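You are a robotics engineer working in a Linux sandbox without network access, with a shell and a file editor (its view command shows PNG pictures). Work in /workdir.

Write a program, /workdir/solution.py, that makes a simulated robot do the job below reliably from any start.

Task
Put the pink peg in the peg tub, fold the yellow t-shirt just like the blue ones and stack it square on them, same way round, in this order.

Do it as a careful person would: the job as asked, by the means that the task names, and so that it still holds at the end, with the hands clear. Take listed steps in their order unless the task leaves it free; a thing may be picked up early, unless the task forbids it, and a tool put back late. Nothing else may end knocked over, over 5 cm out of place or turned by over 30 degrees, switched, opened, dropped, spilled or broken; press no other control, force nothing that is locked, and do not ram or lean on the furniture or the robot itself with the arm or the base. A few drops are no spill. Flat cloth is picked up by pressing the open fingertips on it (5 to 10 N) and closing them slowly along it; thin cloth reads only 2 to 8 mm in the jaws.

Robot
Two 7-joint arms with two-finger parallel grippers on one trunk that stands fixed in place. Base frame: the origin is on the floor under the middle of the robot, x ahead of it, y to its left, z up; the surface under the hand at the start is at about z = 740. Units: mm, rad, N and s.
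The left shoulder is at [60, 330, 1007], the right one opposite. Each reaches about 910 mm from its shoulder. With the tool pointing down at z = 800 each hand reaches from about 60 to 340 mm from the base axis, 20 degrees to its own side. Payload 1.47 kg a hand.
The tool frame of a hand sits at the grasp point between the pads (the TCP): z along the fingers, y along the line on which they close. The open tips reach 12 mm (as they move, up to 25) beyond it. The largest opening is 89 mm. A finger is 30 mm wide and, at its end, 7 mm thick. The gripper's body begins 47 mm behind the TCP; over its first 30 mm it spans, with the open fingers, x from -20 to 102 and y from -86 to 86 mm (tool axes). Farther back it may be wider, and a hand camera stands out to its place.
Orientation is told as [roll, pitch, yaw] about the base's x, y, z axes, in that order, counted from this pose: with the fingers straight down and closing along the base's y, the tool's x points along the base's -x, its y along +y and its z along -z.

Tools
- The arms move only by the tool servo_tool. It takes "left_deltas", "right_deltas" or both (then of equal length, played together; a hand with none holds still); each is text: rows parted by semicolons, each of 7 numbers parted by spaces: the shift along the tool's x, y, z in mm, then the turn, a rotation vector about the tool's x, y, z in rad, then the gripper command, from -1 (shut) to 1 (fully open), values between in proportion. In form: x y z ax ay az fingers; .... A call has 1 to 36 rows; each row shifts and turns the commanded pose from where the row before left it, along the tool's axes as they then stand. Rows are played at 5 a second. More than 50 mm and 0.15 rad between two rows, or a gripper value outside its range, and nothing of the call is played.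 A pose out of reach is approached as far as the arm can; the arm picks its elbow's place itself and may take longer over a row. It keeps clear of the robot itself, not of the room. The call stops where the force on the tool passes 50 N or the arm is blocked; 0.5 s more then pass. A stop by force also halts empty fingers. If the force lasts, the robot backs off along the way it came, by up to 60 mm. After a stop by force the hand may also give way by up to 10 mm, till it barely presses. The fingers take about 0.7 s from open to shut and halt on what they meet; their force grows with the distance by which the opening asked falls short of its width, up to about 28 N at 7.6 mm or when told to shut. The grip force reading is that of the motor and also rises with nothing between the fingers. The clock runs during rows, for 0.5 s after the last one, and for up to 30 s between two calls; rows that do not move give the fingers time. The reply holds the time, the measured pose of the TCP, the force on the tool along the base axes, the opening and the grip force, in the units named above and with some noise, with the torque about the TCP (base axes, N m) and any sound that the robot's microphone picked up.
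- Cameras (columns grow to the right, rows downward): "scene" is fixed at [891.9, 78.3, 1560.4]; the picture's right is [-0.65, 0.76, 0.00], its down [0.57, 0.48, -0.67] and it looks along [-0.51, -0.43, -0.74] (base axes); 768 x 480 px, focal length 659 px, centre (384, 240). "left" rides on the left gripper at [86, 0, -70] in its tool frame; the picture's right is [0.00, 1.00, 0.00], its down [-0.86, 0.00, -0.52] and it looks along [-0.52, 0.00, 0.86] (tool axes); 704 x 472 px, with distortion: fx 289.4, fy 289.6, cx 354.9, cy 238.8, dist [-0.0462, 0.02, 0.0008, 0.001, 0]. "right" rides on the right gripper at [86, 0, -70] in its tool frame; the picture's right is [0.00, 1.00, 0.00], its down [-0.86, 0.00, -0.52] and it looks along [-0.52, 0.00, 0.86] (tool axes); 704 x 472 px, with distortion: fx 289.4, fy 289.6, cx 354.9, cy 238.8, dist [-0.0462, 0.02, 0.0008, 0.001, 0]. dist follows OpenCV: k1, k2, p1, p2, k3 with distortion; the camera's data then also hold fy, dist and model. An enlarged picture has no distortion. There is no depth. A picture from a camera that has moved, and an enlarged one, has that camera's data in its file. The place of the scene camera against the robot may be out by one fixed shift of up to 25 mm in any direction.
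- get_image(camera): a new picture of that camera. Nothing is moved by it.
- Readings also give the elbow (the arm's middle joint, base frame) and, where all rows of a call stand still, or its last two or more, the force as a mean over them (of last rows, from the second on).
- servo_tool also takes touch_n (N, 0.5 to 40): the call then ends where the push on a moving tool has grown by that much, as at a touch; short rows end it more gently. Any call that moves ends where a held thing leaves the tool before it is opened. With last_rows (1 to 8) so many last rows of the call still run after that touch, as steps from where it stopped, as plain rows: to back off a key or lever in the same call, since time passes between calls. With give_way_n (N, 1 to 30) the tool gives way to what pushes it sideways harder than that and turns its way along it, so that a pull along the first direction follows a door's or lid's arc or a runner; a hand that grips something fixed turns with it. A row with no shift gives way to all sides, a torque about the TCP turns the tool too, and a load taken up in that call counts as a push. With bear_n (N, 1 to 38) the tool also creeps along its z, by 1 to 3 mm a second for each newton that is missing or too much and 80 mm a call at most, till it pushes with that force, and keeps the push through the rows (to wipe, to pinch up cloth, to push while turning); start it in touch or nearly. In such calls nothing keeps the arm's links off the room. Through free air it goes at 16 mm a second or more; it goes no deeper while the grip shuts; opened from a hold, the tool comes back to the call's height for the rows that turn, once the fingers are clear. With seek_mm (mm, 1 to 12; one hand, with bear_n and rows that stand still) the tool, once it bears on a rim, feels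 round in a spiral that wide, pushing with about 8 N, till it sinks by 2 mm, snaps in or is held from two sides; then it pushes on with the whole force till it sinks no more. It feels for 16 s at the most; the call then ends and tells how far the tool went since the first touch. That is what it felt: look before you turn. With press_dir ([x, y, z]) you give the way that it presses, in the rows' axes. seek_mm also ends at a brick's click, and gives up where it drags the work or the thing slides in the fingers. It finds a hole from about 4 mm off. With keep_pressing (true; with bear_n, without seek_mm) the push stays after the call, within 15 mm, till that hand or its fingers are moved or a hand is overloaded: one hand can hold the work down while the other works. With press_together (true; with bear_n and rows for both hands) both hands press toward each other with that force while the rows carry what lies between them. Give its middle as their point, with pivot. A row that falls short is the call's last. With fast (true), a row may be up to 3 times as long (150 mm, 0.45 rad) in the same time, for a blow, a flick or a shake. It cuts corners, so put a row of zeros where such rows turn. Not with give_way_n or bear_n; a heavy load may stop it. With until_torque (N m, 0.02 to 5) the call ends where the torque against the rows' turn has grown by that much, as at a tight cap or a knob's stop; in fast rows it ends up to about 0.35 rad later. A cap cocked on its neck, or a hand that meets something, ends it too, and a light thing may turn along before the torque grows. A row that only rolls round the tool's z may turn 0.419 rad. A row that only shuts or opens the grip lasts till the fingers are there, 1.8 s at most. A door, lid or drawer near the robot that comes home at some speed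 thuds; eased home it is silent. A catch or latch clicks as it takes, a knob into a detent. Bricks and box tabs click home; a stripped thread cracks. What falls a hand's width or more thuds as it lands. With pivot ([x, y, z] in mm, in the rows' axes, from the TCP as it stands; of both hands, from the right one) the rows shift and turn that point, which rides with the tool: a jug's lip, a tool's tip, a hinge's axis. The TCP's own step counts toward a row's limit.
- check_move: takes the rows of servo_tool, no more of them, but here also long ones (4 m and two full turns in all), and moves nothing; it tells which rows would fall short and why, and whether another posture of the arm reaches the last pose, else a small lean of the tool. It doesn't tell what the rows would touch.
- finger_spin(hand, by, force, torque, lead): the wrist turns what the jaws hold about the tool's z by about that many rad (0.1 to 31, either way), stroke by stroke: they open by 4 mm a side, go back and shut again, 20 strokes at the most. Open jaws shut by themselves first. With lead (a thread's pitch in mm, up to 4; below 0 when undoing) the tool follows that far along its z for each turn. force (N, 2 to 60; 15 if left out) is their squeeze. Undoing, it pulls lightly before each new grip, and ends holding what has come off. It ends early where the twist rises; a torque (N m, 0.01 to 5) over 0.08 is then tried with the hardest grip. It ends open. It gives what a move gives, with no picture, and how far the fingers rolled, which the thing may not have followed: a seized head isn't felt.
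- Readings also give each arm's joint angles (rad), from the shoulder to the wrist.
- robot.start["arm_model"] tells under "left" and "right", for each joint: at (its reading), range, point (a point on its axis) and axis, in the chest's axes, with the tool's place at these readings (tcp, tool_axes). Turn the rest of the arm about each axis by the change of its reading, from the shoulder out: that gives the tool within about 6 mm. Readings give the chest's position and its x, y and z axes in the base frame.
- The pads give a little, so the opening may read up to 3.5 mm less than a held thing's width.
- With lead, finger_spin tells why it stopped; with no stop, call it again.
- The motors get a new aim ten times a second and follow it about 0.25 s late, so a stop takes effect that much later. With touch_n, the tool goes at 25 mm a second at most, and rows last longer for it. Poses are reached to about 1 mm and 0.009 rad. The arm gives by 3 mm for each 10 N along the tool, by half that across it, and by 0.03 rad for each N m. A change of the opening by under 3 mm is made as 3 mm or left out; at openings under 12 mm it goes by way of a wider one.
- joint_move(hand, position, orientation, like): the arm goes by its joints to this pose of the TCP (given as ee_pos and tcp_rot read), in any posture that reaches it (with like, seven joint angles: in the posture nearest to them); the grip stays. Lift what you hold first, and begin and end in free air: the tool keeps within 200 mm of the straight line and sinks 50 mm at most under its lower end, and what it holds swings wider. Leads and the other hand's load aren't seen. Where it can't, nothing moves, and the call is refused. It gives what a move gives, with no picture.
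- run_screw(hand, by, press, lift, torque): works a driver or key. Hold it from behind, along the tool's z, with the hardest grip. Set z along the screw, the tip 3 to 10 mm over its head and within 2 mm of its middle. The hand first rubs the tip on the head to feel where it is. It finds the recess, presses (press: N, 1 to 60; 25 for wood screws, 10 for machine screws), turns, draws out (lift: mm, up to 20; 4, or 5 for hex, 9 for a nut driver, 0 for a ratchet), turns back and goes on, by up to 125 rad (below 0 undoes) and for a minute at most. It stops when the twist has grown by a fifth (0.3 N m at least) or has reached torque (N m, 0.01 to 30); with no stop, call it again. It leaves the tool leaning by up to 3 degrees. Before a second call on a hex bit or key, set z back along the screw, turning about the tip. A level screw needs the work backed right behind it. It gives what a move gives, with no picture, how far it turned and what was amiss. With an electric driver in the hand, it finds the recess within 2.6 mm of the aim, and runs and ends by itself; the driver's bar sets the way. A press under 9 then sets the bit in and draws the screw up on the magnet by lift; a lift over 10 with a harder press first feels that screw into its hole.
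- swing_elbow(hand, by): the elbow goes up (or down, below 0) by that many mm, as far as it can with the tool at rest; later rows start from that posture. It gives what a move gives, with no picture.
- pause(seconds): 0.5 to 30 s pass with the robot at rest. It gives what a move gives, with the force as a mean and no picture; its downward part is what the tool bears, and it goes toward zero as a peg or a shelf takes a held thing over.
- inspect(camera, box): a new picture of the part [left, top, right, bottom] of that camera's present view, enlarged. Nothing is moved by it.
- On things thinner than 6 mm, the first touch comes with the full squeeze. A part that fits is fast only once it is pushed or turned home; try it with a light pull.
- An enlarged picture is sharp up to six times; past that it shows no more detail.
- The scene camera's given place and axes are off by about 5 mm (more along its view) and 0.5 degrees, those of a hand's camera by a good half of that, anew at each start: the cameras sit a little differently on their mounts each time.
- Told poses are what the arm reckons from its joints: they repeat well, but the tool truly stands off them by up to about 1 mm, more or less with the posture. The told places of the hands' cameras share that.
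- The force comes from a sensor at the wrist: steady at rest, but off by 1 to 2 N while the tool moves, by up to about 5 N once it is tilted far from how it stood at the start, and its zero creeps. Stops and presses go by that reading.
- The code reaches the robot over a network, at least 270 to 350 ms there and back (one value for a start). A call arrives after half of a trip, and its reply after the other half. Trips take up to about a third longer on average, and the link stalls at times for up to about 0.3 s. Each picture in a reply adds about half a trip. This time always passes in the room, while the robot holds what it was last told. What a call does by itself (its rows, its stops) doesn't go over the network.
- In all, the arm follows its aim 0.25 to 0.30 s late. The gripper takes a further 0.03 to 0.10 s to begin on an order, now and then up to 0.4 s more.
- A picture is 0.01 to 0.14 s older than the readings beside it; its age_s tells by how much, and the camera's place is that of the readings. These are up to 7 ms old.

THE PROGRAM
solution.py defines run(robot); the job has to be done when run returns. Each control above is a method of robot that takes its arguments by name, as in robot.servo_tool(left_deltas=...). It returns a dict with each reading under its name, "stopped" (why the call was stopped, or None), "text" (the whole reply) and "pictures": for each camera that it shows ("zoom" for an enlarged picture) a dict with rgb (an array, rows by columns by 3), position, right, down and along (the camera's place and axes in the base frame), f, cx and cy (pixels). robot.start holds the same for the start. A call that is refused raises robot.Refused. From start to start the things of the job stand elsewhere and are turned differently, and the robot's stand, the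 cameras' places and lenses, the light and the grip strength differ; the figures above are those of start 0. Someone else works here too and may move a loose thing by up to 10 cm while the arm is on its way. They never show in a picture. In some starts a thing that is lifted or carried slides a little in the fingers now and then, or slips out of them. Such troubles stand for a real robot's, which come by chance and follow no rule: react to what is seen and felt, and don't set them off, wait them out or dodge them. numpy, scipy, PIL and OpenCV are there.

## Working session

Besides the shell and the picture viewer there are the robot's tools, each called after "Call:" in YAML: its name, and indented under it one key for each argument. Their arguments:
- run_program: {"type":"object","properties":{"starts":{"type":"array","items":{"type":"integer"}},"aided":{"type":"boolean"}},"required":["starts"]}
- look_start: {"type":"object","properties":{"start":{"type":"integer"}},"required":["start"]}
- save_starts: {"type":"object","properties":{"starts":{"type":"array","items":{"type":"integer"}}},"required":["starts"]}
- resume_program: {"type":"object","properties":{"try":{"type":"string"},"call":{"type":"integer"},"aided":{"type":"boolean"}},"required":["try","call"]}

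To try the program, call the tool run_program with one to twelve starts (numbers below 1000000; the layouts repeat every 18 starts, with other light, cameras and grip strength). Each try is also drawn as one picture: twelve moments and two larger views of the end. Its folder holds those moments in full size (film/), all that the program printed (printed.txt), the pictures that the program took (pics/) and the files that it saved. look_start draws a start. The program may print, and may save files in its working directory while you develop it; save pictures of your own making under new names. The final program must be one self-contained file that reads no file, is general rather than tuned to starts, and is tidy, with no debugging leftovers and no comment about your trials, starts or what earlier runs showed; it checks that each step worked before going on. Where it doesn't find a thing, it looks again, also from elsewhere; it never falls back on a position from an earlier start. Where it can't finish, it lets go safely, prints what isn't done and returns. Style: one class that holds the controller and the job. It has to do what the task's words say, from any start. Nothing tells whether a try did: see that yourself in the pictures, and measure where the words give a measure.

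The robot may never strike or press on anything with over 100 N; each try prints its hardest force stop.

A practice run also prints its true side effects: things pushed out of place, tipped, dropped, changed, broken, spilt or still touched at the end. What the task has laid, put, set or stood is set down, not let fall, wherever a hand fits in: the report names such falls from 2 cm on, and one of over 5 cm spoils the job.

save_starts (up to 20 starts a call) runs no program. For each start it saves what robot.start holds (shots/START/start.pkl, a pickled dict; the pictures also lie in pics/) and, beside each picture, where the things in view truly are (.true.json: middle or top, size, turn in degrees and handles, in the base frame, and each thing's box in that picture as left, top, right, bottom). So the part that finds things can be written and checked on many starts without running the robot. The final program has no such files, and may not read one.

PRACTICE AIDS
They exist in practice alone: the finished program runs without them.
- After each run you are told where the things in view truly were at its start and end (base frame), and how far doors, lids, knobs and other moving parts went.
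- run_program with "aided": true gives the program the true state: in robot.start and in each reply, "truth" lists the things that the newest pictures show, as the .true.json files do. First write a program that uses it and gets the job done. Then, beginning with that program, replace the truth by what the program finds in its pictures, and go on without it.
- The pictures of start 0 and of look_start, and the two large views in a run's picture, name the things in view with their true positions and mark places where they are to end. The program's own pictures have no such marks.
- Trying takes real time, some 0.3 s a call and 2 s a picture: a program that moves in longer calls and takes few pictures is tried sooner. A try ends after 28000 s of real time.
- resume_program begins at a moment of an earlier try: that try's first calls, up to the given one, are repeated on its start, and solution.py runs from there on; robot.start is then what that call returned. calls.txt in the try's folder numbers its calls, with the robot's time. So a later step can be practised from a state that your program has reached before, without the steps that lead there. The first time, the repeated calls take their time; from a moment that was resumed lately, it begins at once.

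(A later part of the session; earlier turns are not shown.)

View /tmp/m.png

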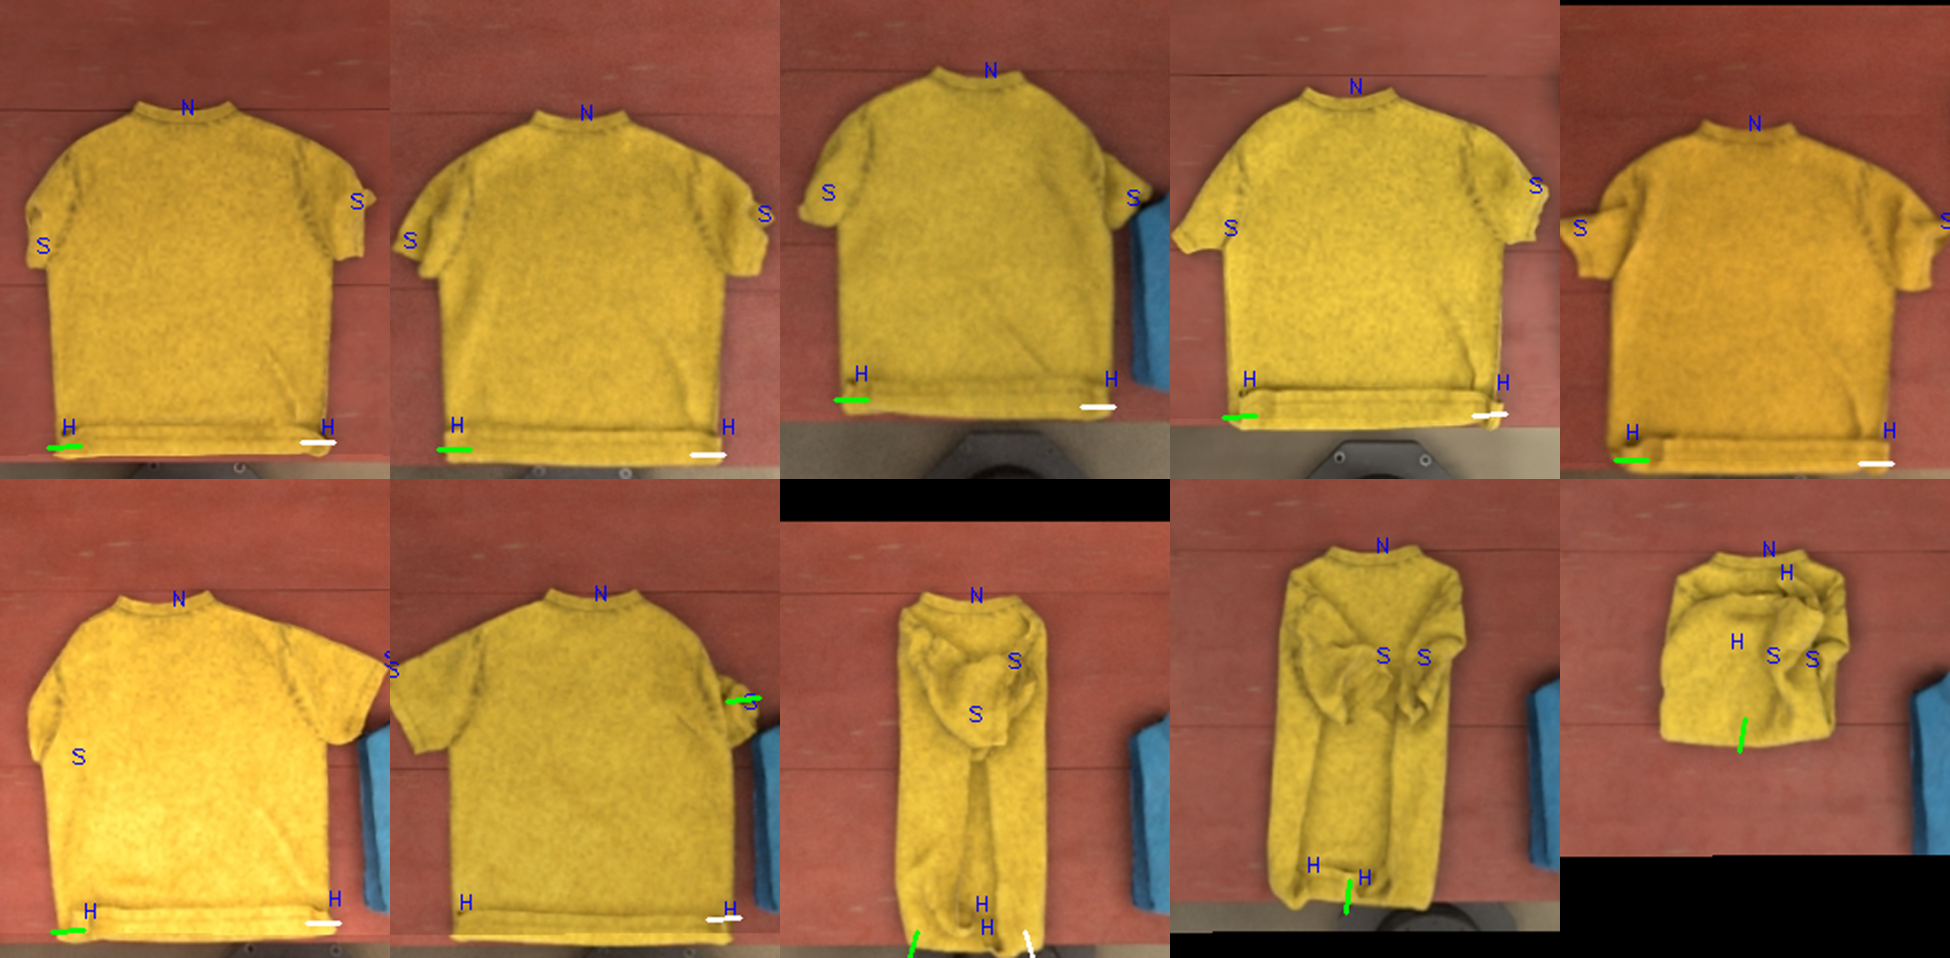

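```bash
cd /workdir; ls; ls dev; wc -l dev/*.py; cat dev/core.py
```

```text
dev
pics
runs
shots
solution.py
start0
__pycache__
colstat.py
core.py
exp.py
geo.py
lib.py
mont.py
seq.py
wrap.py
   14 dev/colstat.py
  719 dev/core.py
   13 dev/exp.py
   24 dev/geo.py
  124 dev/lib.py
   12 dev/mont.py
   11 dev/seq.py
   55 dev/wrap.py
  972 total
"""Puts the peg in its tub, then spreads, folds and stacks the yellow t-shirt."""
import cv2
import numpy as np
from scipy.spatial.transform import Rotation

PI = np.pi
LEFT, RIGHT = HANDS = ('left', 'right')
TABLE = 740.0                       # height of the table top
TIP = 24.3                          # from the TCP to the tips of nearly shut fingers
REACH = 634.0                       # longest distance from shoulder to wrist that is asked for
DOWN = np.diag([-1.0, 1.0, -1.0])   # tool axes at zero roll, pitch and yaw
UP = np.array([0, 0, 1.0, 0, 0, 0])
CELL = 2.0                          # the table map: rows run along x, columns along y
MAP_X, MAP_Y = np.arange(200, 1100, CELL), np.arange(-1000, 1000, CELL)
HUES = {'yellow': (30, 75, 115), 'green': (85, 170, 60), 'blue': (180, 240, 75),
        'pink': (295, 354, 80), 'red': (357, 384, 80)}      # hue from, hue to, least saturation
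LEAST_AREA = {'yellow': 6000, 'green': 3500, 'blue': 15000, 'pink': 350, 'red': 40000}
BODY, LENGTH = 312.0, 442.0         # width and length of the spread shirt's body


class ShirtJob:
    """A pose is (x, y, z of the fingertips, yaw, lean toward x, lean toward y)."""

    def __init__(self, robot):
        self.robot = robot
        self.now = robot.start
        chest, axes = np.array(self.now['chest position']), np.array(self.now['chest axes'])
        self.shoulder = {h: chest + np.array(self.now['arm_model'][h]['point'][1]) @ axes for h in HANDS}
        self.grip = dict.fromkeys(HANDS, 89.0)
        self.seen = {}              # colour -> table points of that thing, as last seen
        self.edge = np.inf          # x of the table's near edge

    # ------------------------------------------------------------------ geometry

    @staticmethod
    def unit(v):
        return np.asarray(v, float) / (np.linalg.norm(v) + 1e-9)

    @staticmethod
    def heading(v):
        return np.arctan2(v[1], v[0])

    @staticmethod
    def along(angle):
        return np.array([np.cos(angle), np.sin(angle)])

    @staticmethod
    def wrap(angle):
        return (angle + PI) % (2 * PI) - PI

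    @staticmethod
    def axes(pose):
        lean, yaw = Rotation.from_rotvec([[pose[5], -pose[4], 0], [0, 0, pose[3]]]).as_matrix()
        return lean @ yaw @ DOWN

    def tcp(self, pose):
        return pose[:3] - TIP * self.axes(pose)[:, 2]

    def bearing(self, hand, xy):
        return self.heading(np.asarray(xy)[:2] - self.shoulder[hand][:2])

    def reaches(self, hand, pose):
        tool = self.axes(pose)[:, 2]
        wrist = pose[:3] - (247 + TIP) * tool - self.shoulder[hand]
        depth = wrist @ tool
        return np.hypot(depth, np.linalg.norm(wrist - depth * tool) - 76) < REACH

    def leaning(self, hand, xy, z, yaw=PI, most=1.5):
        """The pose that leans away from the shoulder as little as the reach asks, or None."""
        bearing = self.bearing(hand, xy)
        yaw = bearing + PI + np.clip(yaw - bearing - PI, -2.3, 2.3)
        for lean in np.arange(0, most + 0.01, 0.05):
            pose = np.array([*xy, z, yaw, *(lean * self.along(bearing))])
            if self.reaches(hand, pose):
                return pose
        return None

    def hover(self, hand, pose, height):
        above = pose + height * UP
        return above if self.reaches(hand, above) else self.leaning(hand, pose[:2], above[2], pose[3])

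    def backed(self, pose, distance):
        return pose - np.array([*(distance * self.axes(pose)[:, 2]), 0, 0, 0])

    def pinch_pose(self, hand, xy, closing, freedom=1.5, z=TABLE + 3, least_tilt=0.0):
        """A pose with the fingertips at xy that closes about along the given heading, or None."""
        options = []
        bearing = self.bearing(hand, xy)
        for turn in np.arange(-freedom, freedom + 0.01, 0.1):
            yaw = bearing + PI / 2 + (closing + turn - bearing - PI) % PI
            outward, across = -self.along(yaw), self.along(yaw + PI / 2)
            for roll in (0, 0.15 * np.sign(across @ self.along(bearing))):
                for tilt in np.arange(max(least_tilt, 0), 0.71, 0.05):
                    pose = np.array([*(xy + min(10, 80 * tilt) * outward), z + 10 * np.sin(tilt), yaw,
                                     *(tilt * outward + roll * across)])
                    if self.reaches(hand, pose + 30 * UP):
                        options.append((0.5 * turn ** 2 + tilt ** 2 + 0.3 * tilt + abs(roll), len(options), pose))
                        break
        return min(options)[2] if options else None

    # ------------------------------------------------------------------ moving

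    def call(self, tool, **arguments):
        try:
            reply = getattr(self.robot, tool)(**arguments)
        except self.robot.Refused as refusal:
            raise RuntimeError(f'{tool} was refused: {refusal}') from None
        if 'left_ee_pos' in reply:
            self.now = reply
        return reply

    def pose(self, hand):
        axes = Rotation.from_euler('xyz', self.now[hand + '_tcp_rot']).as_matrix() @ DOWN
        tips = np.array(self.now[hand + '_ee_pos']) + TIP * axes[:, 2]
        lean = self.unit(axes[:2, 2]) * np.arccos(np.clip(-axes[2, 2], -1, 1))
        yaw = self.heading(-(Rotation.from_rotvec([-lean[1], lean[0], 0]).as_matrix() @ axes)[:2, 0])
        wrist = self.now[hand + '_joint angles'][6] * (1 if hand == LEFT else -1)
        near = self.bearing(hand, tips) + PI + wrist
        return np.array([*tips, near + self.wrap(yaw - near), *lean])

    def row(self, start, end, width):
        axes = self.axes(start)
        shift = axes.T @ (self.tcp(end) - self.tcp(start))
        turn = Rotation.from_matrix(axes.T @ self.axes(end)).as_rotvec()
        return ' '.join(f'{v:.4f}' for v in (*shift, *turn, np.clip(2 * width / 89 - 1, -1, 1)))

    def move(self, *steps, hands=None, **options):
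        """Plays steps: dicts with a pose for each hand that moves, and 'grip' (mm), 'pace' (mm a row), 'rows'."""
        hands = hands or [h for h in HANDS if any(h in step for step in steps)]
        at = {h: self.pose(h) for h in hands}
        rows = {h: [] for h in hands}
        for step in steps:
            if any(step.get(h, 0) is None for h in hands):
                raise RuntimeError('a pose is out of reach')
            change = {h: step.get(h, at[h]) - at[h] for h in hands}
            count = step.get('rows', 1)
            for d in change.values():
                lean = np.linalg.norm(d[4:])
                count = max(count, (np.linalg.norm(d[:3]) + TIP * lean) / step.get('pace', 48),
                            np.hypot(abs(d[3]) + 0.6 * lean, lean) / 0.14)
            count = int(np.ceil(count))
            for h, d in change.items():
                self.grip[h] = step.get('grip', self.grip[h])
                rows[h] += [self.row(at[h] + d * i / count, at[h] + d * (i + 1) / count, self.grip[h])
                            for i in range(count)]
                at[h] = at[h] + d
        feeling = 'touch_n' in options or 'bear_n' in options
        for first in range(0, len(rows[hands[0]]), 36):
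            reply = self.call('servo_tool', **options,
                              **{h + '_deltas': '; '.join(rows[h][first:first + 36]) for h in hands})
            if reply['stopped']:
                break
        if not feeling and any(np.linalg.norm(self.pose(h)[:3] - at[h][:3]) > 15 for h in hands):
            raise RuntimeError(f'a move fell short ({reply["stopped"]})')
        return reply

    def swing(self, hand, pose):
        """Goes through free air by the joints, into the posture with the elbow up."""
        bearing, side = self.bearing(hand, pose), -1 if hand == LEFT else 1
        turn = Rotation.from_matrix(self.axes(pose) @ DOWN).as_euler('xyz')
        self.call('joint_move', hand=hand, position=self.tcp(pose).tolist(), orientation=turn.tolist(),
                  like=[side * bearing, 0.2, 0, 1.6, 0, 1.3, -side * (pose[3] - bearing - PI)])
        if np.linalg.norm(self.pose(hand)[:3] - pose[:3]) > 15:
            raise RuntimeError(f'the {hand} arm did not arrive')

    def park(self, hand):
        pose = self.leaning(hand, (self.shoulder[hand][:2] + (450, 0)) * (1, 1.4), TABLE + 250)
        if np.linalg.norm(self.pose(hand)[:3] - pose[:3]) > 15:
            self.swing(hand, pose)

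    # ------------------------------------------------------------------ seeing

    @staticmethod
    def project(picture, points):
        ray = points - np.array(picture['position'])
        depth = np.maximum(ray @ np.array(picture['along']), 1)
        x, y = ray @ np.array(picture['right']) / depth, ray @ np.array(picture['down']) / depth
        k1, k2, p1, p2, k3 = picture['dist']
        r2 = np.minimum(x * x + y * y, 3)
        gain = 1 + r2 * (k1 + r2 * (k2 + r2 * k3))
        return (picture['cx'] + picture['f'] * (x * gain + 2 * p1 * x * y + p2 * (r2 + 2 * x * x)),
                picture['cy'] + picture['fy'] * (y * gain + 2 * p2 * x * y + p1 * (r2 + 2 * y * y)))

    def top_view(self, picture, z):
        """The picture laid on the map at that height, and the cells that it shows clear of the fingers."""
        grid = np.stack([*np.meshgrid(MAP_X, MAP_Y, indexing='ij'), np.full((len(MAP_X), len(MAP_Y)), z)], -1)
        u, v = (c.astype(np.float32) for c in self.project(picture, grid))
        shown = (u > 1) & (u < picture['rgb'].shape[1] - 2) & (v > 1) & (v < picture['cy'] + 40)
        return cv2.remap(np.ascontiguousarray(picture['rgb']), u, v, cv2.INTER_LINEAR) * shown[..., None], shown

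    @staticmethod
    def disc(radius):
        return cv2.getStructuringElement(cv2.MORPH_ELLIPSE, (2 * radius + 1,) * 2)

    def patch(self, view, colour):
        """The largest patch of that colour in a top view, with its holes filled, or None."""
        hsv = cv2.cvtColor(view, cv2.COLOR_RGB2HSV_FULL)
        low, high, saturation = HUES[colour]
        mask = ((hsv[..., 0] * (360 / 256) - low) % 360 < high - low) & (hsv[..., 1] > saturation) & (hsv[..., 2] > 35)
        mask = cv2.morphologyEx(mask.astype(np.uint8), cv2.MORPH_CLOSE, self.disc(1))
        mask = cv2.morphologyEx(mask, cv2.MORPH_OPEN, self.disc(1))
        outlines = cv2.findContours(mask, cv2.RETR_EXTERNAL, cv2.CHAIN_APPROX_NONE)[0]
        outline = max(outlines, key=cv2.contourArea, default=None)
        if outline is None or cv2.contourArea(outline) * CELL ** 2 < LEAST_AREA[colour]:
            return None
        return cv2.drawContours(np.zeros_like(mask), [outline], 0, 1, -1)

    @staticmethod
    def points(mask):
        return np.argwhere(mask) * CELL + (MAP_X[0], MAP_Y[0])

    @staticmethod
    def outline(mask):
        outline = cv2.findContours(mask, cv2.RETR_EXTERNAL, cv2.CHAIN_APPROX_NONE)[0][0]
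        return outline[:, 0, ::-1] * CELL + (MAP_X[0], MAP_Y[0])

    def cut_off(self, mask, shown):
        return (cv2.dilate(mask, self.disc(2)) > 0) & ~shown

    def remember(self, view, shown):
        for colour in HUES:
            mask = self.patch(view, colour)
            if mask is None:
                continue
            if colour == 'red':
                near = np.percentile(self.points(mask)[:, 0], 0.3)
                beyond = shown[MAP_X < near - 12][-1:, mask.any(0)]
                self.edge = near if beyond.any() else min(self.edge, near)
            elif colour not in self.seen or not self.cut_off(mask, shown).any():
                self.seen[colour] = self.points(mask)

    def view_pose(self, hand, xy):
        """A high pose from which the hand's camera has xy in the middle of what it sees."""
        for z in (465, 420, 360, 300):
            for lean in np.arange(0.3, 0.75, 0.1):
                pose = np.array([0, xy[1], TABLE + z, PI, lean, 0])
                camera = self.axes(pose) @ (86, 0, -70 - TIP)
                pose[0] = max(xy[0] - camera[0] - (z + camera[2]) * np.tan(lean - 0.3), 330)
                if self.reaches(hand, pose):
                    return pose
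        return None

    def look_from_above(self, xy, z):
        hand = LEFT if xy[1] > -60 else RIGHT
        self.park(RIGHT if hand == LEFT else LEFT)
        pose = self.view_pose(hand, np.minimum(xy, (720, 600)))
        if pose is None:
            raise RuntimeError('no view is within reach')
        self.swing(hand, pose)
        if self.grip[hand] < 89:
            self.move({'grip': 89, 'rows': 2}, hands=[hand])
        return self.top_view(self.call('get_image', camera=hand)['pictures'][hand], z)

    def find(self, colour, z=TABLE + 4, near=None):
        """Looks for a thing, first where it is expected, then all over the table; gives its patch and the view."""
        if near is None and colour in self.seen:
            near = self.seen[colour].mean(0)
        sweep = [(x, y) for x in (560, 720) for y in (0, 450, -450)]
        for xy in ([] if near is None else [near]) + sweep:
            view, shown = self.look_from_above(xy, z)
            mask = self.patch(view, colour)
            if mask is not None:
                break
        else:
            raise RuntimeError(f'the {colour} thing is nowhere to be seen')
        for _ in range(2):
            cut = self.cut_off(mask, shown)
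            if cut.any():
                more, more_shown = self.look_from_above((self.points(cut).mean(0) + self.points(mask).mean(0)) / 2, z)
                view, shown = np.where(shown[..., None], view, more), shown | more_shown
                mask = self.patch(view, colour)
        self.remember(view, shown)
        self.seen[colour] = self.points(mask)
        return mask, view

    def box(self, points):
        """Middle, heading of the long side, length and width of the least rectangle round the points."""
        middle, size, angle = cv2.minAreaRect(points.astype(np.float32))
        return np.array(middle), np.radians(angle + 90 * (size[1] > size[0])), max(size), min(size)

    def glance(self, hand, colour, z):
        """Where that thing is in the hand's present view, or None."""
        view, _ = self.top_view(self.call('get_image', camera=hand)['pictures'][hand], z)
        mask = self.patch(view, colour)
        if mask is None:
            return None
        self.seen[colour] = self.points(mask)
        return self.box(self.seen[colour])

    # ------------------------------------------------------------------ the peg

    def peg_in_tub(self):
        tub = self.box(self.points(self.find('green', TABLE + 20)[0]))
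        peg = self.box(self.points(self.find('pink', TABLE + 12)[0]))
        return np.linalg.norm(peg[0] - tub[0]) < tub[3] / 2

    def peg_pose(self, hand, box, freedom, least_tilt=0.0):
        return self.pinch_pose(hand, box[0], box[1] + PI / 2, freedom, TABLE + 3, least_tilt)
< truncated lines 324-472 >
        return self.pose(LEFT)[1] - self.pose(RIGHT)[1] - 6, turns

    def lay(self, span, turns, margin, sleeve=0):
        """Lays the hanging cloth down by drawing it toward the robot; gives where the held points end."""
        end = np.array([self.edge + margin, max(0, self.free_from(sleeve) + span / 2)])
        starts = (self.pair(end + (far, 0), PI / 2, span, TABLE + LENGTH + 10, turns) for far in range(460, 0, -10))
        self.move(next(s for s in starts if all(p is not None for p in s.values())),
                  {**self.pair(end + (45, 0), PI / 2, span, TABLE + 45, turns), 'pace': 40},
                  {**self.pair(end, PI / 2, span, TABLE + 9, turns), 'pace': 30})
        return self.end_lay()

    def lay_sideways(self, span, turns):
        """Lays the held hem down along x, the right hand nearer, so that the hands can change corners."""
        end = np.array([self.edge + 25 + span / 2, max(40, self.free_from() + 10)])
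        turns = {h: np.clip(turns[h], PI / 2, PI + 0.5) for h in HANDS}
        starts = (self.pair(end + (0, far), 0, span, TABLE + LENGTH, turns) for far in range(300, 0, -10))
        self.move(self.pair(end + (0, 100), PI / 4, span, TABLE + LENGTH + 10, turns),
                  next(s for s in starts if all(p is not None for p in s.values())),
                  {**self.pair(end + (0, 45), 0, span, TABLE + 45, turns), 'pace': 40},
                  {**self.pair(end, 0, span, TABLE + 9, turns), 'pace': 30})
        return self.end_lay()

    def end_lay(self):
        self.check_hold(HANDS)
        ends = [self.pose(h)[:2] for h in HANDS]
        self.let_go(HANDS)
        return ends

    def string_out(self, xy, inward):
        """Lifts the cloth by one point and lays it in a line, with that point at the right end."""
        end = np.array([self.edge + 120, max(self.free_from() + 10, -250)])
        poses = {h: self.pinch_pose(h, xy, inward + PI / 2) for h in HANDS}
        hand = LEFT if poses[LEFT] is not None else RIGHT
        if poses[hand] is None:
            raise RuntimeError('the shirt is out of reach')
        at = self.pinch({hand: poses[hand]})[hand]
        self.move({hand: self.hover(hand, at, 80)})
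        self.check_hold([hand])
        path = [(end + (0, 400), 540), (end + (0, 500), 520), (end + (0, 40), 50), (end, 9)]
        self.move({hand: self.leaning(hand, (xy + end + (0, 400)) / 2, TABLE + 400)},
                  *[{hand: self.leaning(hand, p, TABLE + z), 'pace': 45} for p, z in path])
        self.check_hold([hand])
        self.let_go([hand])

    def inside(self, mask, corner, depth=13):
        """The spot that lies a little way into the cloth from a corner, and the heading of that way."""
        points = self.points(mask)
        inward = self.unit(points[np.linalg.norm(points - corner, axis=1) < 35].mean(0) - corner)
        return corner + depth * inward, self.heading(inward)

    # ------------------------------------------------------------------ spreading

    def local(self, points, frame):
        """Points as (to the left, up the shirt) in a frame of (origin, heading of the shirt's axis)."""
        return (points - frame[0]) @ np.stack([self.along(frame[1] + PI / 2), self.along(frame[1])], 1)

    def world(self, frame, u, v):
        return frame[0] + u * self.along(frame[1] + PI / 2) + v * self.along(frame[1])

    def find_hem(self, mask):
        """The frame at the middle of the hem, if one end of the patch is as wide and square as the body."""
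        points, cells = self.points(mask), BODY * 130 / CELL ** 2
        options = []
        for heading in np.radians(np.arange(-180, 180, 1.5)):
            u, v = self.local(points, (0, heading)).T
            start = np.partition(v, 250)[250] - 3
            end = v < start + 130
            middle = np.median(u[end])
            fitting = (end & (v > start) & (abs(u - middle) < BODY / 2)).sum()
            if v.max() - start > 230:
                options.append(((cells + end.sum() - 2 * fitting) / cells, heading, middle, start))
        misfit, heading, middle, start = min(options, default=(1, 0, 0, 0))
        return (self.world((0, heading), middle, start), heading) if misfit < 0.075 else None

    def sides(self, mask, frame, depths):
        """The right and the left border of the patch at these depths up the shirt."""
        u, v = self.local(self.points(mask), frame).T
        bands = [u[abs(v - depth) < 3] for depth in depths]
        return np.array([(b.min() - 1, b.max() + 1) if len(b) else (0, 0) for b in bands]).T

    def aligned(self, frame, depths, offsets):
        """The frame, moved and turned so that its axis follows these offsets."""
        slope, shift = np.polyfit(depths, offsets, 1)
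        return self.world(frame, shift, 0), frame[1] + np.arctan(slope)

    def lies_flat(self, mask, hem):
        """The frame along the body's middle if the shirt lies open from hem to collar, else None."""
        depths = np.arange(30, 221, 10)
        right, left = self.sides(mask, hem, depths)
        frame = self.aligned(hem, depths, (left + right) / 2)
        u, v = self.local(self.points(mask), frame).T
        length = v[abs(u) < 70].max()
        shoulders = self.sides(mask, frame, length - np.array([150, 110, 70]))
        flat = (np.median(left - right) > BODY - 14 and length > LENGTH - 40 and v.max() < length + 12
                and shoulders[0].max() < -110 and shoulders[1].min() > 110)
        return frame if flat else None

    def shows_print(self, view, frame):
        """Whether the chest of a flat shirt is darker than the cloth below it."""
        shade = cv2.GaussianBlur(view[..., 1].astype(np.float32), (0, 0), 1.5)
        u, v = np.meshgrid(np.arange(-40, 41, 2), np.arange(140, 321, 2))
        cells = (self.world(frame, u[..., None], v[..., None]) - (MAP_X[0], MAP_Y[0])) / CELL
        rows = shade[cells[..., 0].round().astype(int), cells[..., 1].round().astype(int)].mean(1)
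        level = np.percentile(rows, 70)
        return (rows < 0.92 * level).sum() >= 8

    def hem_corners(self, mask, hem):
        outline = self.outline(mask)
        u, v = self.local(outline, hem).T
        return [self.inside(mask, outline[np.argmax(np.where(v < 100, side * u - v, -1e3))], 14)[0] for side in (1, -1)]

    def far_pair(self, mask, last):
        """Pinch poses for the two corners that lie farthest apart, other than the pair held last, or None."""
        hull = cv2.convexHull(self.outline(mask).astype(np.float32))
        corners = cv2.approxPolyDP(hull, 12, True)[:, 0].astype(float)
        pairs = [(a, b) for a in corners for b in corners if np.linalg.norm(a - b) > 240 and a[1] > b[1] - 60]
        for a, b in sorted(pairs, key=lambda p: (p[0][1] < p[1][1]) * 5 - np.linalg.norm(p[0] - p[1]))[:6]:
            if last and all(min(np.linalg.norm(p - q) for q in last) < 90 for p in (a, b)):
                continue
            poses = self.pair_poses(self.inside(mask, a)[0], self.inside(mask, b)[0])
            if poses:
                return poses
        return None

    def hem_poses(self, corners, last, change):
        """Pinch poses for the hem's corners; with change, each hand gets the corner that the other one held."""
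        if change and np.linalg.norm(corners[0] - last[0]) < np.linalg.norm(corners[1] - last[0]):
            corners = corners[::-1]
        for left, right in (corners, corners[::-1]):
            poses = self.pair_poses(left, right) if left[1] > right[1] - 110 else None
            if poses:
                return poses
        return None

    def spread(self):
        """Lays the shirt out flat, front down, with its hem toward the robot; gives its patch and frame."""
        last, change, misses = None, False, 0
        for _ in range(14):
            try:
                mask, view = self.find('yellow')
                hem = self.find_hem(mask)
                frame = hem and self.lies_flat(mask, hem)
                front_up = bool(frame) and self.shows_print(view, frame)
                if frame and not front_up and abs(frame[1]) < 0.3:
                    return mask, frame
                poses = hem and self.hem_poses(self.hem_corners(mask, hem), last, change)
                change = bool(poses) and front_up and abs(frame[1]) < 1
                if change:
                    last = self.lay_sideways(*self.hang(poses))
                    self.expect_shirt(170)
                elif poses:
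                    last = self.lay(*self.hang(poses), margin=30, sleeve=45)
                    self.expect_shirt(240)
                else:
                    misses += 1
                    heaped = mask.sum() * CELL ** 2 < 40000
                    poses = None if heaped and misses % 4 != 2 or misses % 4 == 0 else self.far_pair(mask, last)
                    if poses:
                        last = self.lay(*self.hang(poses), margin=15)
                    else:
                        outline = self.outline(mask)
                        far = np.argmax(np.linalg.norm(outline - self.points(mask).mean(0), axis=1))
                        last = self.string_out(*self.inside(mask, outline[far]))
                    self.expect_shirt(200)
            except RuntimeError as trouble:
                last, change = None, False
                self.recover(trouble)
        return None

    def expect_shirt(self, depth):
        self.seen['yellow'] = np.array([[self.edge + depth, max(0, self.free_from() + 180)]])

    # ------------------------------------------------------------------ folding

    def fold_over(self, poses, goals, rise, width=36):
        """Pinches the cloth, carries it over in an arc to the goals and lets go at that height above the pinch."""
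        if any(p is None for p in poses.values()):
            raise RuntimeError('the cloth is out of reach')
        at = self.pinch(poses, width)
        steps = []
        for t in np.linspace(0, 1, 9)[1:]:
            step = {'pace': 40}
            for h, shift in goals.items():
                height = 0.42 * np.linalg.norm(shift) * np.sin(PI * t) + rise * t
                pose = at[h] + np.array([*(shift * (t / 2 + (1 - np.cos(PI * t)) / 4)), height, 0, 0, 0])
                step[h] = pose if self.reaches(h, pose) else self.leaning(h, pose[:2], pose[2], pose[3])
            steps.append(step)
        self.move(*steps)
        self.check_hold(poses)
        self.let_go(list(poses), 30)

    def fold_side(self, mask, frame, side, line):
        """Folds the side that lies beyond u = line in, by its hem corner and its sleeve."""
        u, v = self.local(self.outline(mask), frame).T
        sleeve = np.argmax(np.where((v > 270) & (v < 380), side * u - 0.2 * abs(v - 330), -1e3))
        tip = self.local(self.inside(mask, self.outline(mask)[sleeve], 10)[0], frame)
        border = self.sides(mask, frame, [22])[(side + 1) // 2][0]
        spots = {RIGHT: (border - side * 8, 20), LEFT: tip}
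        across = frame[1] + PI / 2
        self.fold_over({h: self.pinch_pose(h, self.world(frame, *p), across) for h, p in spots.items()},
                       {h: (2 * (line - p[0]) + side * 8) * self.along(across) for h, p in spots.items()}, 8)

    def fold_half(self, mask, frame, length, two):
        u, v = self.local(self.points(mask), frame).T
        hem, collar = np.percentile(v[abs(u) < 60], 0.3), v[abs(u) < 70].max()
        shift = (2 * (collar - length - hem - 10) - 25) * self.along(frame[1])
        if two:
            poses = {h: np.array([*self.world(frame, side * 66, hem + 10), TABLE + 5, frame[1] + PI + side * (PI / 2 - 0.3), 0, 0])
                     for h, side in ((LEFT, 1), (RIGHT, -1))}
        else:
            poses = {LEFT: self.pinch_pose(LEFT, self.world(frame, 0, hem + 10), frame[1], 0)}
        self.fold_over(poses, dict.fromkeys(poses, shift), 16)

    def fold(self, mask, frame, size, two):
        length, width = size
        self.fold_side(mask, frame, -1, -width / 2)
        mask, _ = self.find('yellow')
        depths = np.arange(30, 361, 10)
        frame = self.aligned(frame, depths, self.sides(mask, frame, depths)[0] + width / 2)
        self.fold_side(mask, frame, 1, width / 2)
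        mask, _ = self.find('yellow')
        frame = self.aligned(frame, depths, self.sides(mask, frame, depths).mean(0))
        self.fold_half(mask, frame, length, two)
        return frame

    # ------------------------------------------------------------------ stacking

    def find_pile(self):
        """The frame at the middle of the pile's fold edge, heading to its collar, and its length and width."""
        mask, _ = self.find('blue', TABLE + 40)
        middle, heading, length, width = self.box(self.points(mask))
        v = self.local(self.points(mask), (middle, heading))[:, 1]
        if (v > length / 2 - 25).sum() > (v < 25 - length / 2).sum():
            heading += PI
        return (middle - length / 2 * self.along(heading), self.wrap(heading)), (length, width)

    def stack(self, frame):
        pile, (length, _) = self.find_pile()
        mask, _ = self.find('yellow', TABLE + 15)
        v = self.local(self.points(mask), frame)[:, 1]
        fold = np.percentile(v, 0.5)
        depths = fold + np.arange(20, 141, 10)
        frame = self.aligned(frame, depths, self.sides(mask, frame, depths).mean(0))
        spot = self.world(frame, 0, fold + 12)
        options = []
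        for hand in HANDS:
            for yaw in (frame[1] + PI / 2, frame[1] + 3 * PI / 2):
                last = pile[1] + 2 * PI - (yaw - frame[1])
                pose = self.leaning(hand, spot, TABLE + 3, yaw, 0.1)
                path = [self.leaning(hand, self.world(pile, 0, d), TABLE + z, last, 0.3)
                        for d, z in ((length + 15, 300), (length + 15, 260), (75, 90), (38, 56))]
                if pose is not None and all(p is not None for p in path):
                    strain = max(abs(yaw - self.bearing(hand, spot) - PI), abs(last - self.bearing(hand, pile[0]) - PI))
                    options.append((strain + 5 * self.tilt(pose), len(options), hand, pose, path))
        if not options:
            raise RuntimeError('no hand reaches both the folded shirt and the pile')
        hand, pose, path = min(options)[2:]
        at = self.pinch({hand: pose}, 60)[hand]
        self.move(*[{hand: self.leaning(hand, at[:2] + d * self.along(frame[1]), TABLE + z, at[3]), 'pace': 30}
                    for d, z in ((40, 130), (90, 300))])
        self.check_hold([hand])
        self.move({hand: path[0], 'pace': 30}, {'rows': 3}, *[{hand: p, 'pace': 18} for p in path[1:]])
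        self.check_hold([hand])
        self.let_go([hand], 40)

    # ------------------------------------------------------------------ the job

    def survey(self):
        for hand in HANDS:
            self.remember(*self.top_view(self.now['pictures'][hand], TABLE + 4))
        for hand in sorted(HANDS, key=lambda h: -abs(self.pose(h)[1])):
            self.park(hand)
```

```bash
cd /workdir; cat dev/wrap.py dev/exp.py dev/seq.py; ls tries 2>/dev/null | tail -40
```

```text
# ---------------------------------------------------------------- practice wrapper
import os, re, time, pickle, traceback
class Dev(ShirtJob):
    def __init__(s, robot):
        st = robot.start
        if 'arm_model' not in st:
            st = dict(st); st['arm_model'] = pickle.load(open('/workdir/shots/0/start.pkl', 'rb'))['arm_model']
            class R:
                start = st
                def __getattr__(self, k): return getattr(robot, k)
            super().__init__(R())
            s.grip = {h: (89 if st[h+'_grip_width'] > 80 else 0 if st[h+'_finger_force'] > 5 else st[h+'_grip_width']) for h in HANDS}
        else:
            super().__init__(robot)
        s.f = open('log.txt', 'w'); s.n = 0; s.t0 = time.time(); s.truth = st.get('truth'); s.k = 0; s.last = None
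        s.start = int(re.search(r'start(\d+)', os.getcwd()).group(1)); s.run_no = int(os.path.basename(os.getcwd())[:3])
    def log(s, *a): print(*a, file=s.f, flush=True)
    def call(s, tool, **k):
        try: r = super().call(tool, **k)
        except RuntimeError as e:
            s.log('REFUSED', e); raise
        s.n += 1
        if r.get('truth'): s.truth = r['truth']
        if tool == 'check_move': s.log('#%d check' % s.n, r['text'][:400].replace('\n', ' | '))
        elif 'left_ee_pos' in r and tool != 'get_image':
            odd = [l for l in r['text'].split('\n') if not re.match(r'(time|left_|right_|chest|left joints|right joints)', l)]
            s.log('#%d %s %.0f/%.0f' % (s.n, tool[:5], time.time()-s.t0, r['time']), *['%s f%s w%.1f j%s' % (s.pose(h)[:3].round().astype(int), np.round(r[h+'_contact_force'], 1), r[h+'_grip_width'], np.round(r[h+'_joint angles'], 1)[[0, 1, 2, 6]]) for h in HANDS], [re.sub('the force on the tool changed.*', 'touch', o)[:200] for o in odd] or '')
        return r
    def shirt(s):
        return next((t for t in s.truth or [] if t['name'].startswith('yellow')), None)
    def px(s, p): return (int((s.y1-p[1])/CELL), int((MAP_X[-1]-100-p[0])/CELL))
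    def find(s, colour, *a, **k):
        mask, view = super().find(colour, *a, **k)
        s.k += 1; c = s.points(mask).mean(0); j = int(np.clip((c[1]-MAP_Y[0])/CELL, 180, len(MAP_Y)-180)); s.y1 = MAP_Y[j+179]
        s.last = np.ascontiguousarray(view[30:-50, j-180:j+180][::-1, ::-1, ::-1]); s.name = 'v%02d_%s.png' % (s.k, colour)
        t = s.shirt(); txt = '#%d' % s.n
        if colour == 'yellow':
            pickle.dump(dict(view=cv2.imencode('.png', view)[1], truth=t, edge=s.edge, n=s.n, held=getattr(s, 'held', None)), open('v%02d.pkl' % s.k, 'wb'))
            if t:
                for i, p in enumerate(t['own_corners']): cv2.putText(s.last, 'HHSS'[i], s.px(p), 0, .4, (255, 0, 0), 1)
                cv2.putText(s.last, 'N', s.px(t['neck']), 0, .4, (255, 0, 0), 1); txt += ' %.2f' % t['lies_open']
                s.log('  truth', t['own_corners'], t['neck'], t['lies_open'], t['top_z'])
        cv2.putText(s.last, txt, (4, 30), 0, .45, (255, 255, 255), 1); cv2.imwrite(s.name, s.last)
        s.log('  FOUND', s.name, c.round(), 'area', mask.sum()*4, 'edge', s.edge)
        return mask, view
    def pinch(s, poses, *a, **k):
        if s.last is not None:
            for h, q in poses.items():
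                d = 18*s.along(q[3]+PI/2); cv2.line(s.last, s.px(q[:2]-d), s.px(q[:2]+d), (0, 255, 0) if h == LEFT else (255, 255, 255), 2)
            cv2.imwrite(s.name, s.last)
        s.log('  PINCH', {h: q.round(2).tolist() for h, q in poses.items()})
        return super().pinch(poses, *a, **k)
    def recover(s, trouble):
        s.log('  TROUBLE', trouble); return super().recover(trouble)
def run(robot):
    s = Dev(robot)
    s.survey()
    pile, size = s.find_pile(); s.log('PILE', pile, size)
    s.log('PEG', s.put_peg_away())
    flat = s.spread(); s.log('FLAT', s.n, flat and flat[1])
    if flat:
        try:
            frame = s.fold(*flat, size, s.start % 2)
            s.stack(frame)
            s.find('yellow', TABLE + 60, near=s.world(pile, 0, 115))
        except RuntimeError as e:
            s.recover(e)
import os,sys,glob,cv2,numpy as np
sys.path.insert(0,'/workdir/dev'); from mont import mont
# usage: seq.py RUN WIDTH COLS starts...
run,w,cols=sys.argv[1],int(sys.argv[2]),int(sys.argv[3]); fs=[]
for st in sys.argv[4:]:
    g=sorted(glob.glob(f'/workdir/runs/{run}_start{st}/v*_yellow.png'))
    if os.environ.get('N'): a,b=map(int,os.environ['N'].split(':')); g=g[a:b or None]
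    for i,f in enumerate(g):
        im=cv2.imread(f)[20:]; cv2.putText(im,f'{st}:'+f.split('/')[-1][1:3],(250,14),0,.55,(255,255,255),1,cv2.LINE_AA); fs.append(im)
    while len(fs)%cols: fs.append(np.zeros_like(fs[0]))
mont(fs,cols,w)
```

```bash
cd /workdir; sed -n 320,476p dev/core.py; ls runs | tail -30; cat dev/mont.py
```

```text
            hand, pose = self.plan_peg(peg)
            self.park(RIGHT if hand == LEFT else LEFT)
            if np.linalg.norm((self.pose(hand) - self.backed(pose, 110)) * (1, 1, 1, 100, 0, 0)) > 60:
                self.swing(hand, self.backed(pose, 190))
            self.move({hand: self.backed(pose, 110), 'grip': 60})
            before, peg = peg, self.glance(hand, 'pink', TABLE + 12)
            if peg is None:
                raise RuntimeError('the peg is no longer where it was')
            if np.linalg.norm(peg[0] - before[0]) < 4 and abs(np.sin(peg[1] - before[1])) < 0.1:
                break
        self.move({hand: pose + 30 * UP, 'grip': 42 + 30 * abs(np.sin(pose[3] - peg[1])), 'rows': 3})
        self.move({hand: pose, 'pace': 5}, touch_n=4)
        self.move({'grip': 0}, hands=[hand])
        self.move({hand: pose + 25 * UP, 'pace': 15}, {hand: self.backed(pose + 25 * UP, 140)})
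        if not 7 < self.now[hand + '_grip_width'] < 30:
            raise RuntimeError('the peg is not in the hand')
        return hand, self.tilt(pose)

    def bare_spot(self):
        """A bare place on the table that both hands reach."""
        things = np.vstack([self.seen[c][::20] for c in ('yellow', 'green', 'blue') if c in self.seen])
        spots = [np.array([x, y]) for x in np.arange(self.edge + 70, 660, 30) for y in range(-180, 210, 30)]
        return max(spots, key=lambda s: min(np.linalg.norm(things - s, axis=1).min(), 60) - abs(s[1]) / 10), 0

    def move_peg(self):
        """Carries the peg to the tub or, where that hand can't get there, to a place for the other hand."""
        hand, tilt = self.take_peg()
        tub = self.box(self.seen['green'])
        for _ in range(4):
            pose = None if tub is None else self.peg_pose(hand, tub, 0.5, tilt - 0.2)
            if pose is None:
                pose = self.peg_pose(hand, self.bare_spot(), 1.5, tilt - 0.2)
                self.move({hand: self.backed(pose, 170), 'pace': 35})
                break
            self.move({hand: self.backed(pose, 170), 'pace': 35})
            before, tub = tub, self.glance(hand, 'green', TABLE + 25)
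            if tub is not None and np.linalg.norm(tub[0] - before[0]) < 8:
                break
        self.move({hand: self.hover(hand, pose, 55), 'pace': 30})
        self.move({hand: pose, 'pace': 4}, touch_n=3)
        self.move({'grip': 36, 'rows': 2}, {hand: self.hover(hand, pose, 55), 'pace': 25},
                  {hand: self.backed(pose + 30 * UP, 140)})

    def put_peg_away(self):
        for _ in range(6):
            try:
                if self.peg_in_tub():
                    return True
                self.move_peg()
            except RuntimeError as trouble:
                self.recover(trouble)
        return False

    # ------------------------------------------------------------------ handling cloth

    def pinch(self, poses, width=36, force=7):
        """Presses the open fingertips on the cloth at these poses and closes them."""
        hands = [h for h in HANDS if h in poses]
        for hand in HANDS:
            self.park(hand)
        self.move({**{h: self.backed(poses[h] + 30 * UP, 140) for h in hands}, 'grip': width},
                  {**{h: poses[h] + 25 * UP for h in hands}, 'pace': 40})
        self.move({**{h: poses[h] - 4 * UP for h in hands}, 'pace': 5}, touch_n=4)
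        gap = max(self.pose(h)[2] - poses[h][2] for h in hands) if len(hands) > 1 else 0
        self.move({'rows': 2 + int(max(gap, 0) / 3)}, {'grip': 0}, hands=hands, bear_n=force)
        return {h: self.pose(h) for h in hands}

    def check_hold(self, hands):
        if any(self.now[h + '_grip_width'] < 0.8 for h in hands):
            raise RuntimeError('the cloth is not in the hand')

    def let_go(self, hands, width=36):
        at = {h: self.pose(h) for h in hands}
        self.move({'grip': width}, {**{h: at[h] + 30 * UP for h in hands}, 'pace': 30},
                  {h: self.backed(at[h] + 40 * UP, 130) for h in hands})

    def recover(self, trouble):
        """Sets down whatever is held, opens and lifts the hands."""
        print('retrying:', trouble)
        try:
            holding = [h for h in HANDS if self.grip[h] == 0 and self.now[h + '_grip_width'] > 0.8]
            if holding:
                at = {h: self.pose(h) for h in holding}
                low = {h: self.leaning(h, (np.clip(at[h][0], self.edge + 80, self.edge + 250), at[h][1]),
                                       min(at[h][2], TABLE + 100), at[h][3]) for h in holding}
                self.move(low)
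                self.move({**{h: np.array([*low[h][:2], TABLE + 8, *low[h][3:]]) for h in holding}, 'pace': 5},
                          touch_n=3)
        except RuntimeError:
            pass
        for hand in HANDS:
            try:
                if self.grip[hand] == 0 or self.pose(hand)[2] < TABLE + 160:
                    self.let_go([hand])
            except RuntimeError:
                pass

    def free_from(self, sleeve=0):
        """The least y for a hand beside the pile and the tub; a sleeve may stand out far from the table's edge."""
        things = np.vstack([self.seen['blue'], self.seen['green']])
        return (things[:, 1] + np.where(things[:, 0] > self.edge + 280, sleeve, 0)).max() + 40

    def pair(self, middle, heading, span, z, turns):
        """Poses of two hands; heading points from the right one to the left, turns are their yaws against it."""
        return {h: self.leaning(h, middle + side * span / 2 * self.along(heading), z, heading + turns[h])
                for h, side in ((LEFT, 1), (RIGHT, -1))}

    def pair_poses(self, left, right, turn=0.0):
        """Pinch poses for two points, closing about along the line between them plus turn, or None."""
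        heading = self.heading(left - right)
        poses = {h: self.pinch_pose(h, xy, heading + turn) for h, xy in ((LEFT, left), (RIGHT, right))}
        return None if any(p is None for p in poses.values()) else poses

    def hang(self, poses):
        """Lifts the cloth by two points and draws it taut between them; gives the span and the hands' turns."""
        at = self.pinch(poses)
        between = at[LEFT][:2] - at[RIGHT][:2]
        span, heading = np.linalg.norm(between), PI / 2 + self.wrap(self.heading(between) - PI / 2)
        start = (at[LEFT][:2] + at[RIGHT][:2]) / 2
        turns = {h: at[h][3] - heading for h in HANDS}
        self.move({**{h: self.hover(h, at[h], 60) for h in HANDS}, 'pace': 30})
        self.check_hold(HANDS)
        end = np.array([self.edge + 130, max(0, self.free_from() + span / 2)])
        self.move(*[self.pair(start + (end - start) * t, heading + (PI / 2 - heading) * t, span - 10,
                              TABLE + 60 + 400 * t, turns) for t in (0.25, 0.5, 0.75, 1)])
        self.check_hold(HANDS)
        end[1] = max(0, self.free_from() + 280)
        self.move({**self.pair(end, PI / 2, 560, TABLE + 460, turns), 'pace': 5}, touch_n=2.2)
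        return self.pose(LEFT)[1] - self.pose(RIGHT)[1] - 6, turns

    def lay(self, span, turns, margin, sleeve=0):
        """Lays the hanging cloth down by drawing it toward the robot; gives where the held points end."""
        end = np.array([self.edge + margin, max(0, self.free_from(sleeve) + span / 2)])
        starts = (self.pair(end + (far, 0), PI / 2, span, TABLE + LENGTH + 10, turns) for far in range(460, 0, -10))
        self.move(next(s for s in starts if all(p is not None for p in s.values())),
                  {**self.pair(end + (45, 0), PI / 2, span, TABLE + 45, turns), 'pace': 40},
                  {**self.pair(end, PI / 2, span, TABLE + 9, turns), 'pace': 30})
        return self.end_lay()

    def lay_sideways(self, span, turns):
        """Lays the held hem down along x, the right hand nearer, so that the hands can change corners."""
        end = np.array([self.edge + 25 + span / 2, max(40, self.free_from() + 10)])
        turns = {h: np.clip(turns[h], PI / 2, PI + 0.5) for h in HANDS}
        starts = (self.pair(end + (0, far), 0, span, TABLE + LENGTH, turns) for far in range(300, 0, -10))
        self.move(self.pair(end + (0, 100), PI / 4, span, TABLE + LENGTH + 10, turns),
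                  next(s for s in starts if all(p is not None for p in s.values())),
                  {**self.pair(end + (0, 45), 0, span, TABLE + 45, turns), 'pace': 40},
                  {**self.pair(end, 0, span, TABLE + 9, turns), 'pace': 30})
        return self.end_lay()

    def end_lay(self):
        self.check_hold(HANDS)
        ends = [self.pose(h)[:2] for h in HANDS]
        self.let_go(HANDS)
        return ends

    def string_out(self, xy, inward):
005_start12
006_start12
007_start12
008_start12
009_start12
010_start12
012_start0
012_start1
012_start10
012_start11
012_start13
012_start15
012_start16
012_start2
012_start3
012_start6
012_start7
012_start8
013_start0
013_start1
013_start10
013_start11
013_start13
013_start15
013_start16
013_start4
013_start5
013_start6
013_start7
013_start8
import sys,cv2,numpy as np,glob
def mont(files,cols,w,out='/tmp/m.png',label=True):
    ims=[]
    for f in files:
        im=cv2.imread(f) if isinstance(f,str) else f
        im=cv2.resize(im,(w,int(round(w*im.shape[0]/im.shape[1]))),interpolation=cv2.INTER_AREA)
        if label and isinstance(f,str): cv2.putText(im,f.replace('runs/','').replace('pics/','').replace('.png',''),(4,14),0,.45,(255,255,255),1,cv2.LINE_AA)
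        ims.append(im)
    H=max(i.shape[0] for i in ims); ims=[np.pad(i,((0,H-i.shape[0]),(0,0),(0,0))) for i in ims]
    while len(ims)%cols: ims.append(np.zeros_like(ims[0]))
    cv2.imwrite(out,np.vstack([np.hstack(ims[j:j+cols]) for j in range(0,len(ims),cols)]))
if __name__=='__main__': mont(sys.argv[3:],int(sys.argv[1]),int(sys.argv[2]))
```

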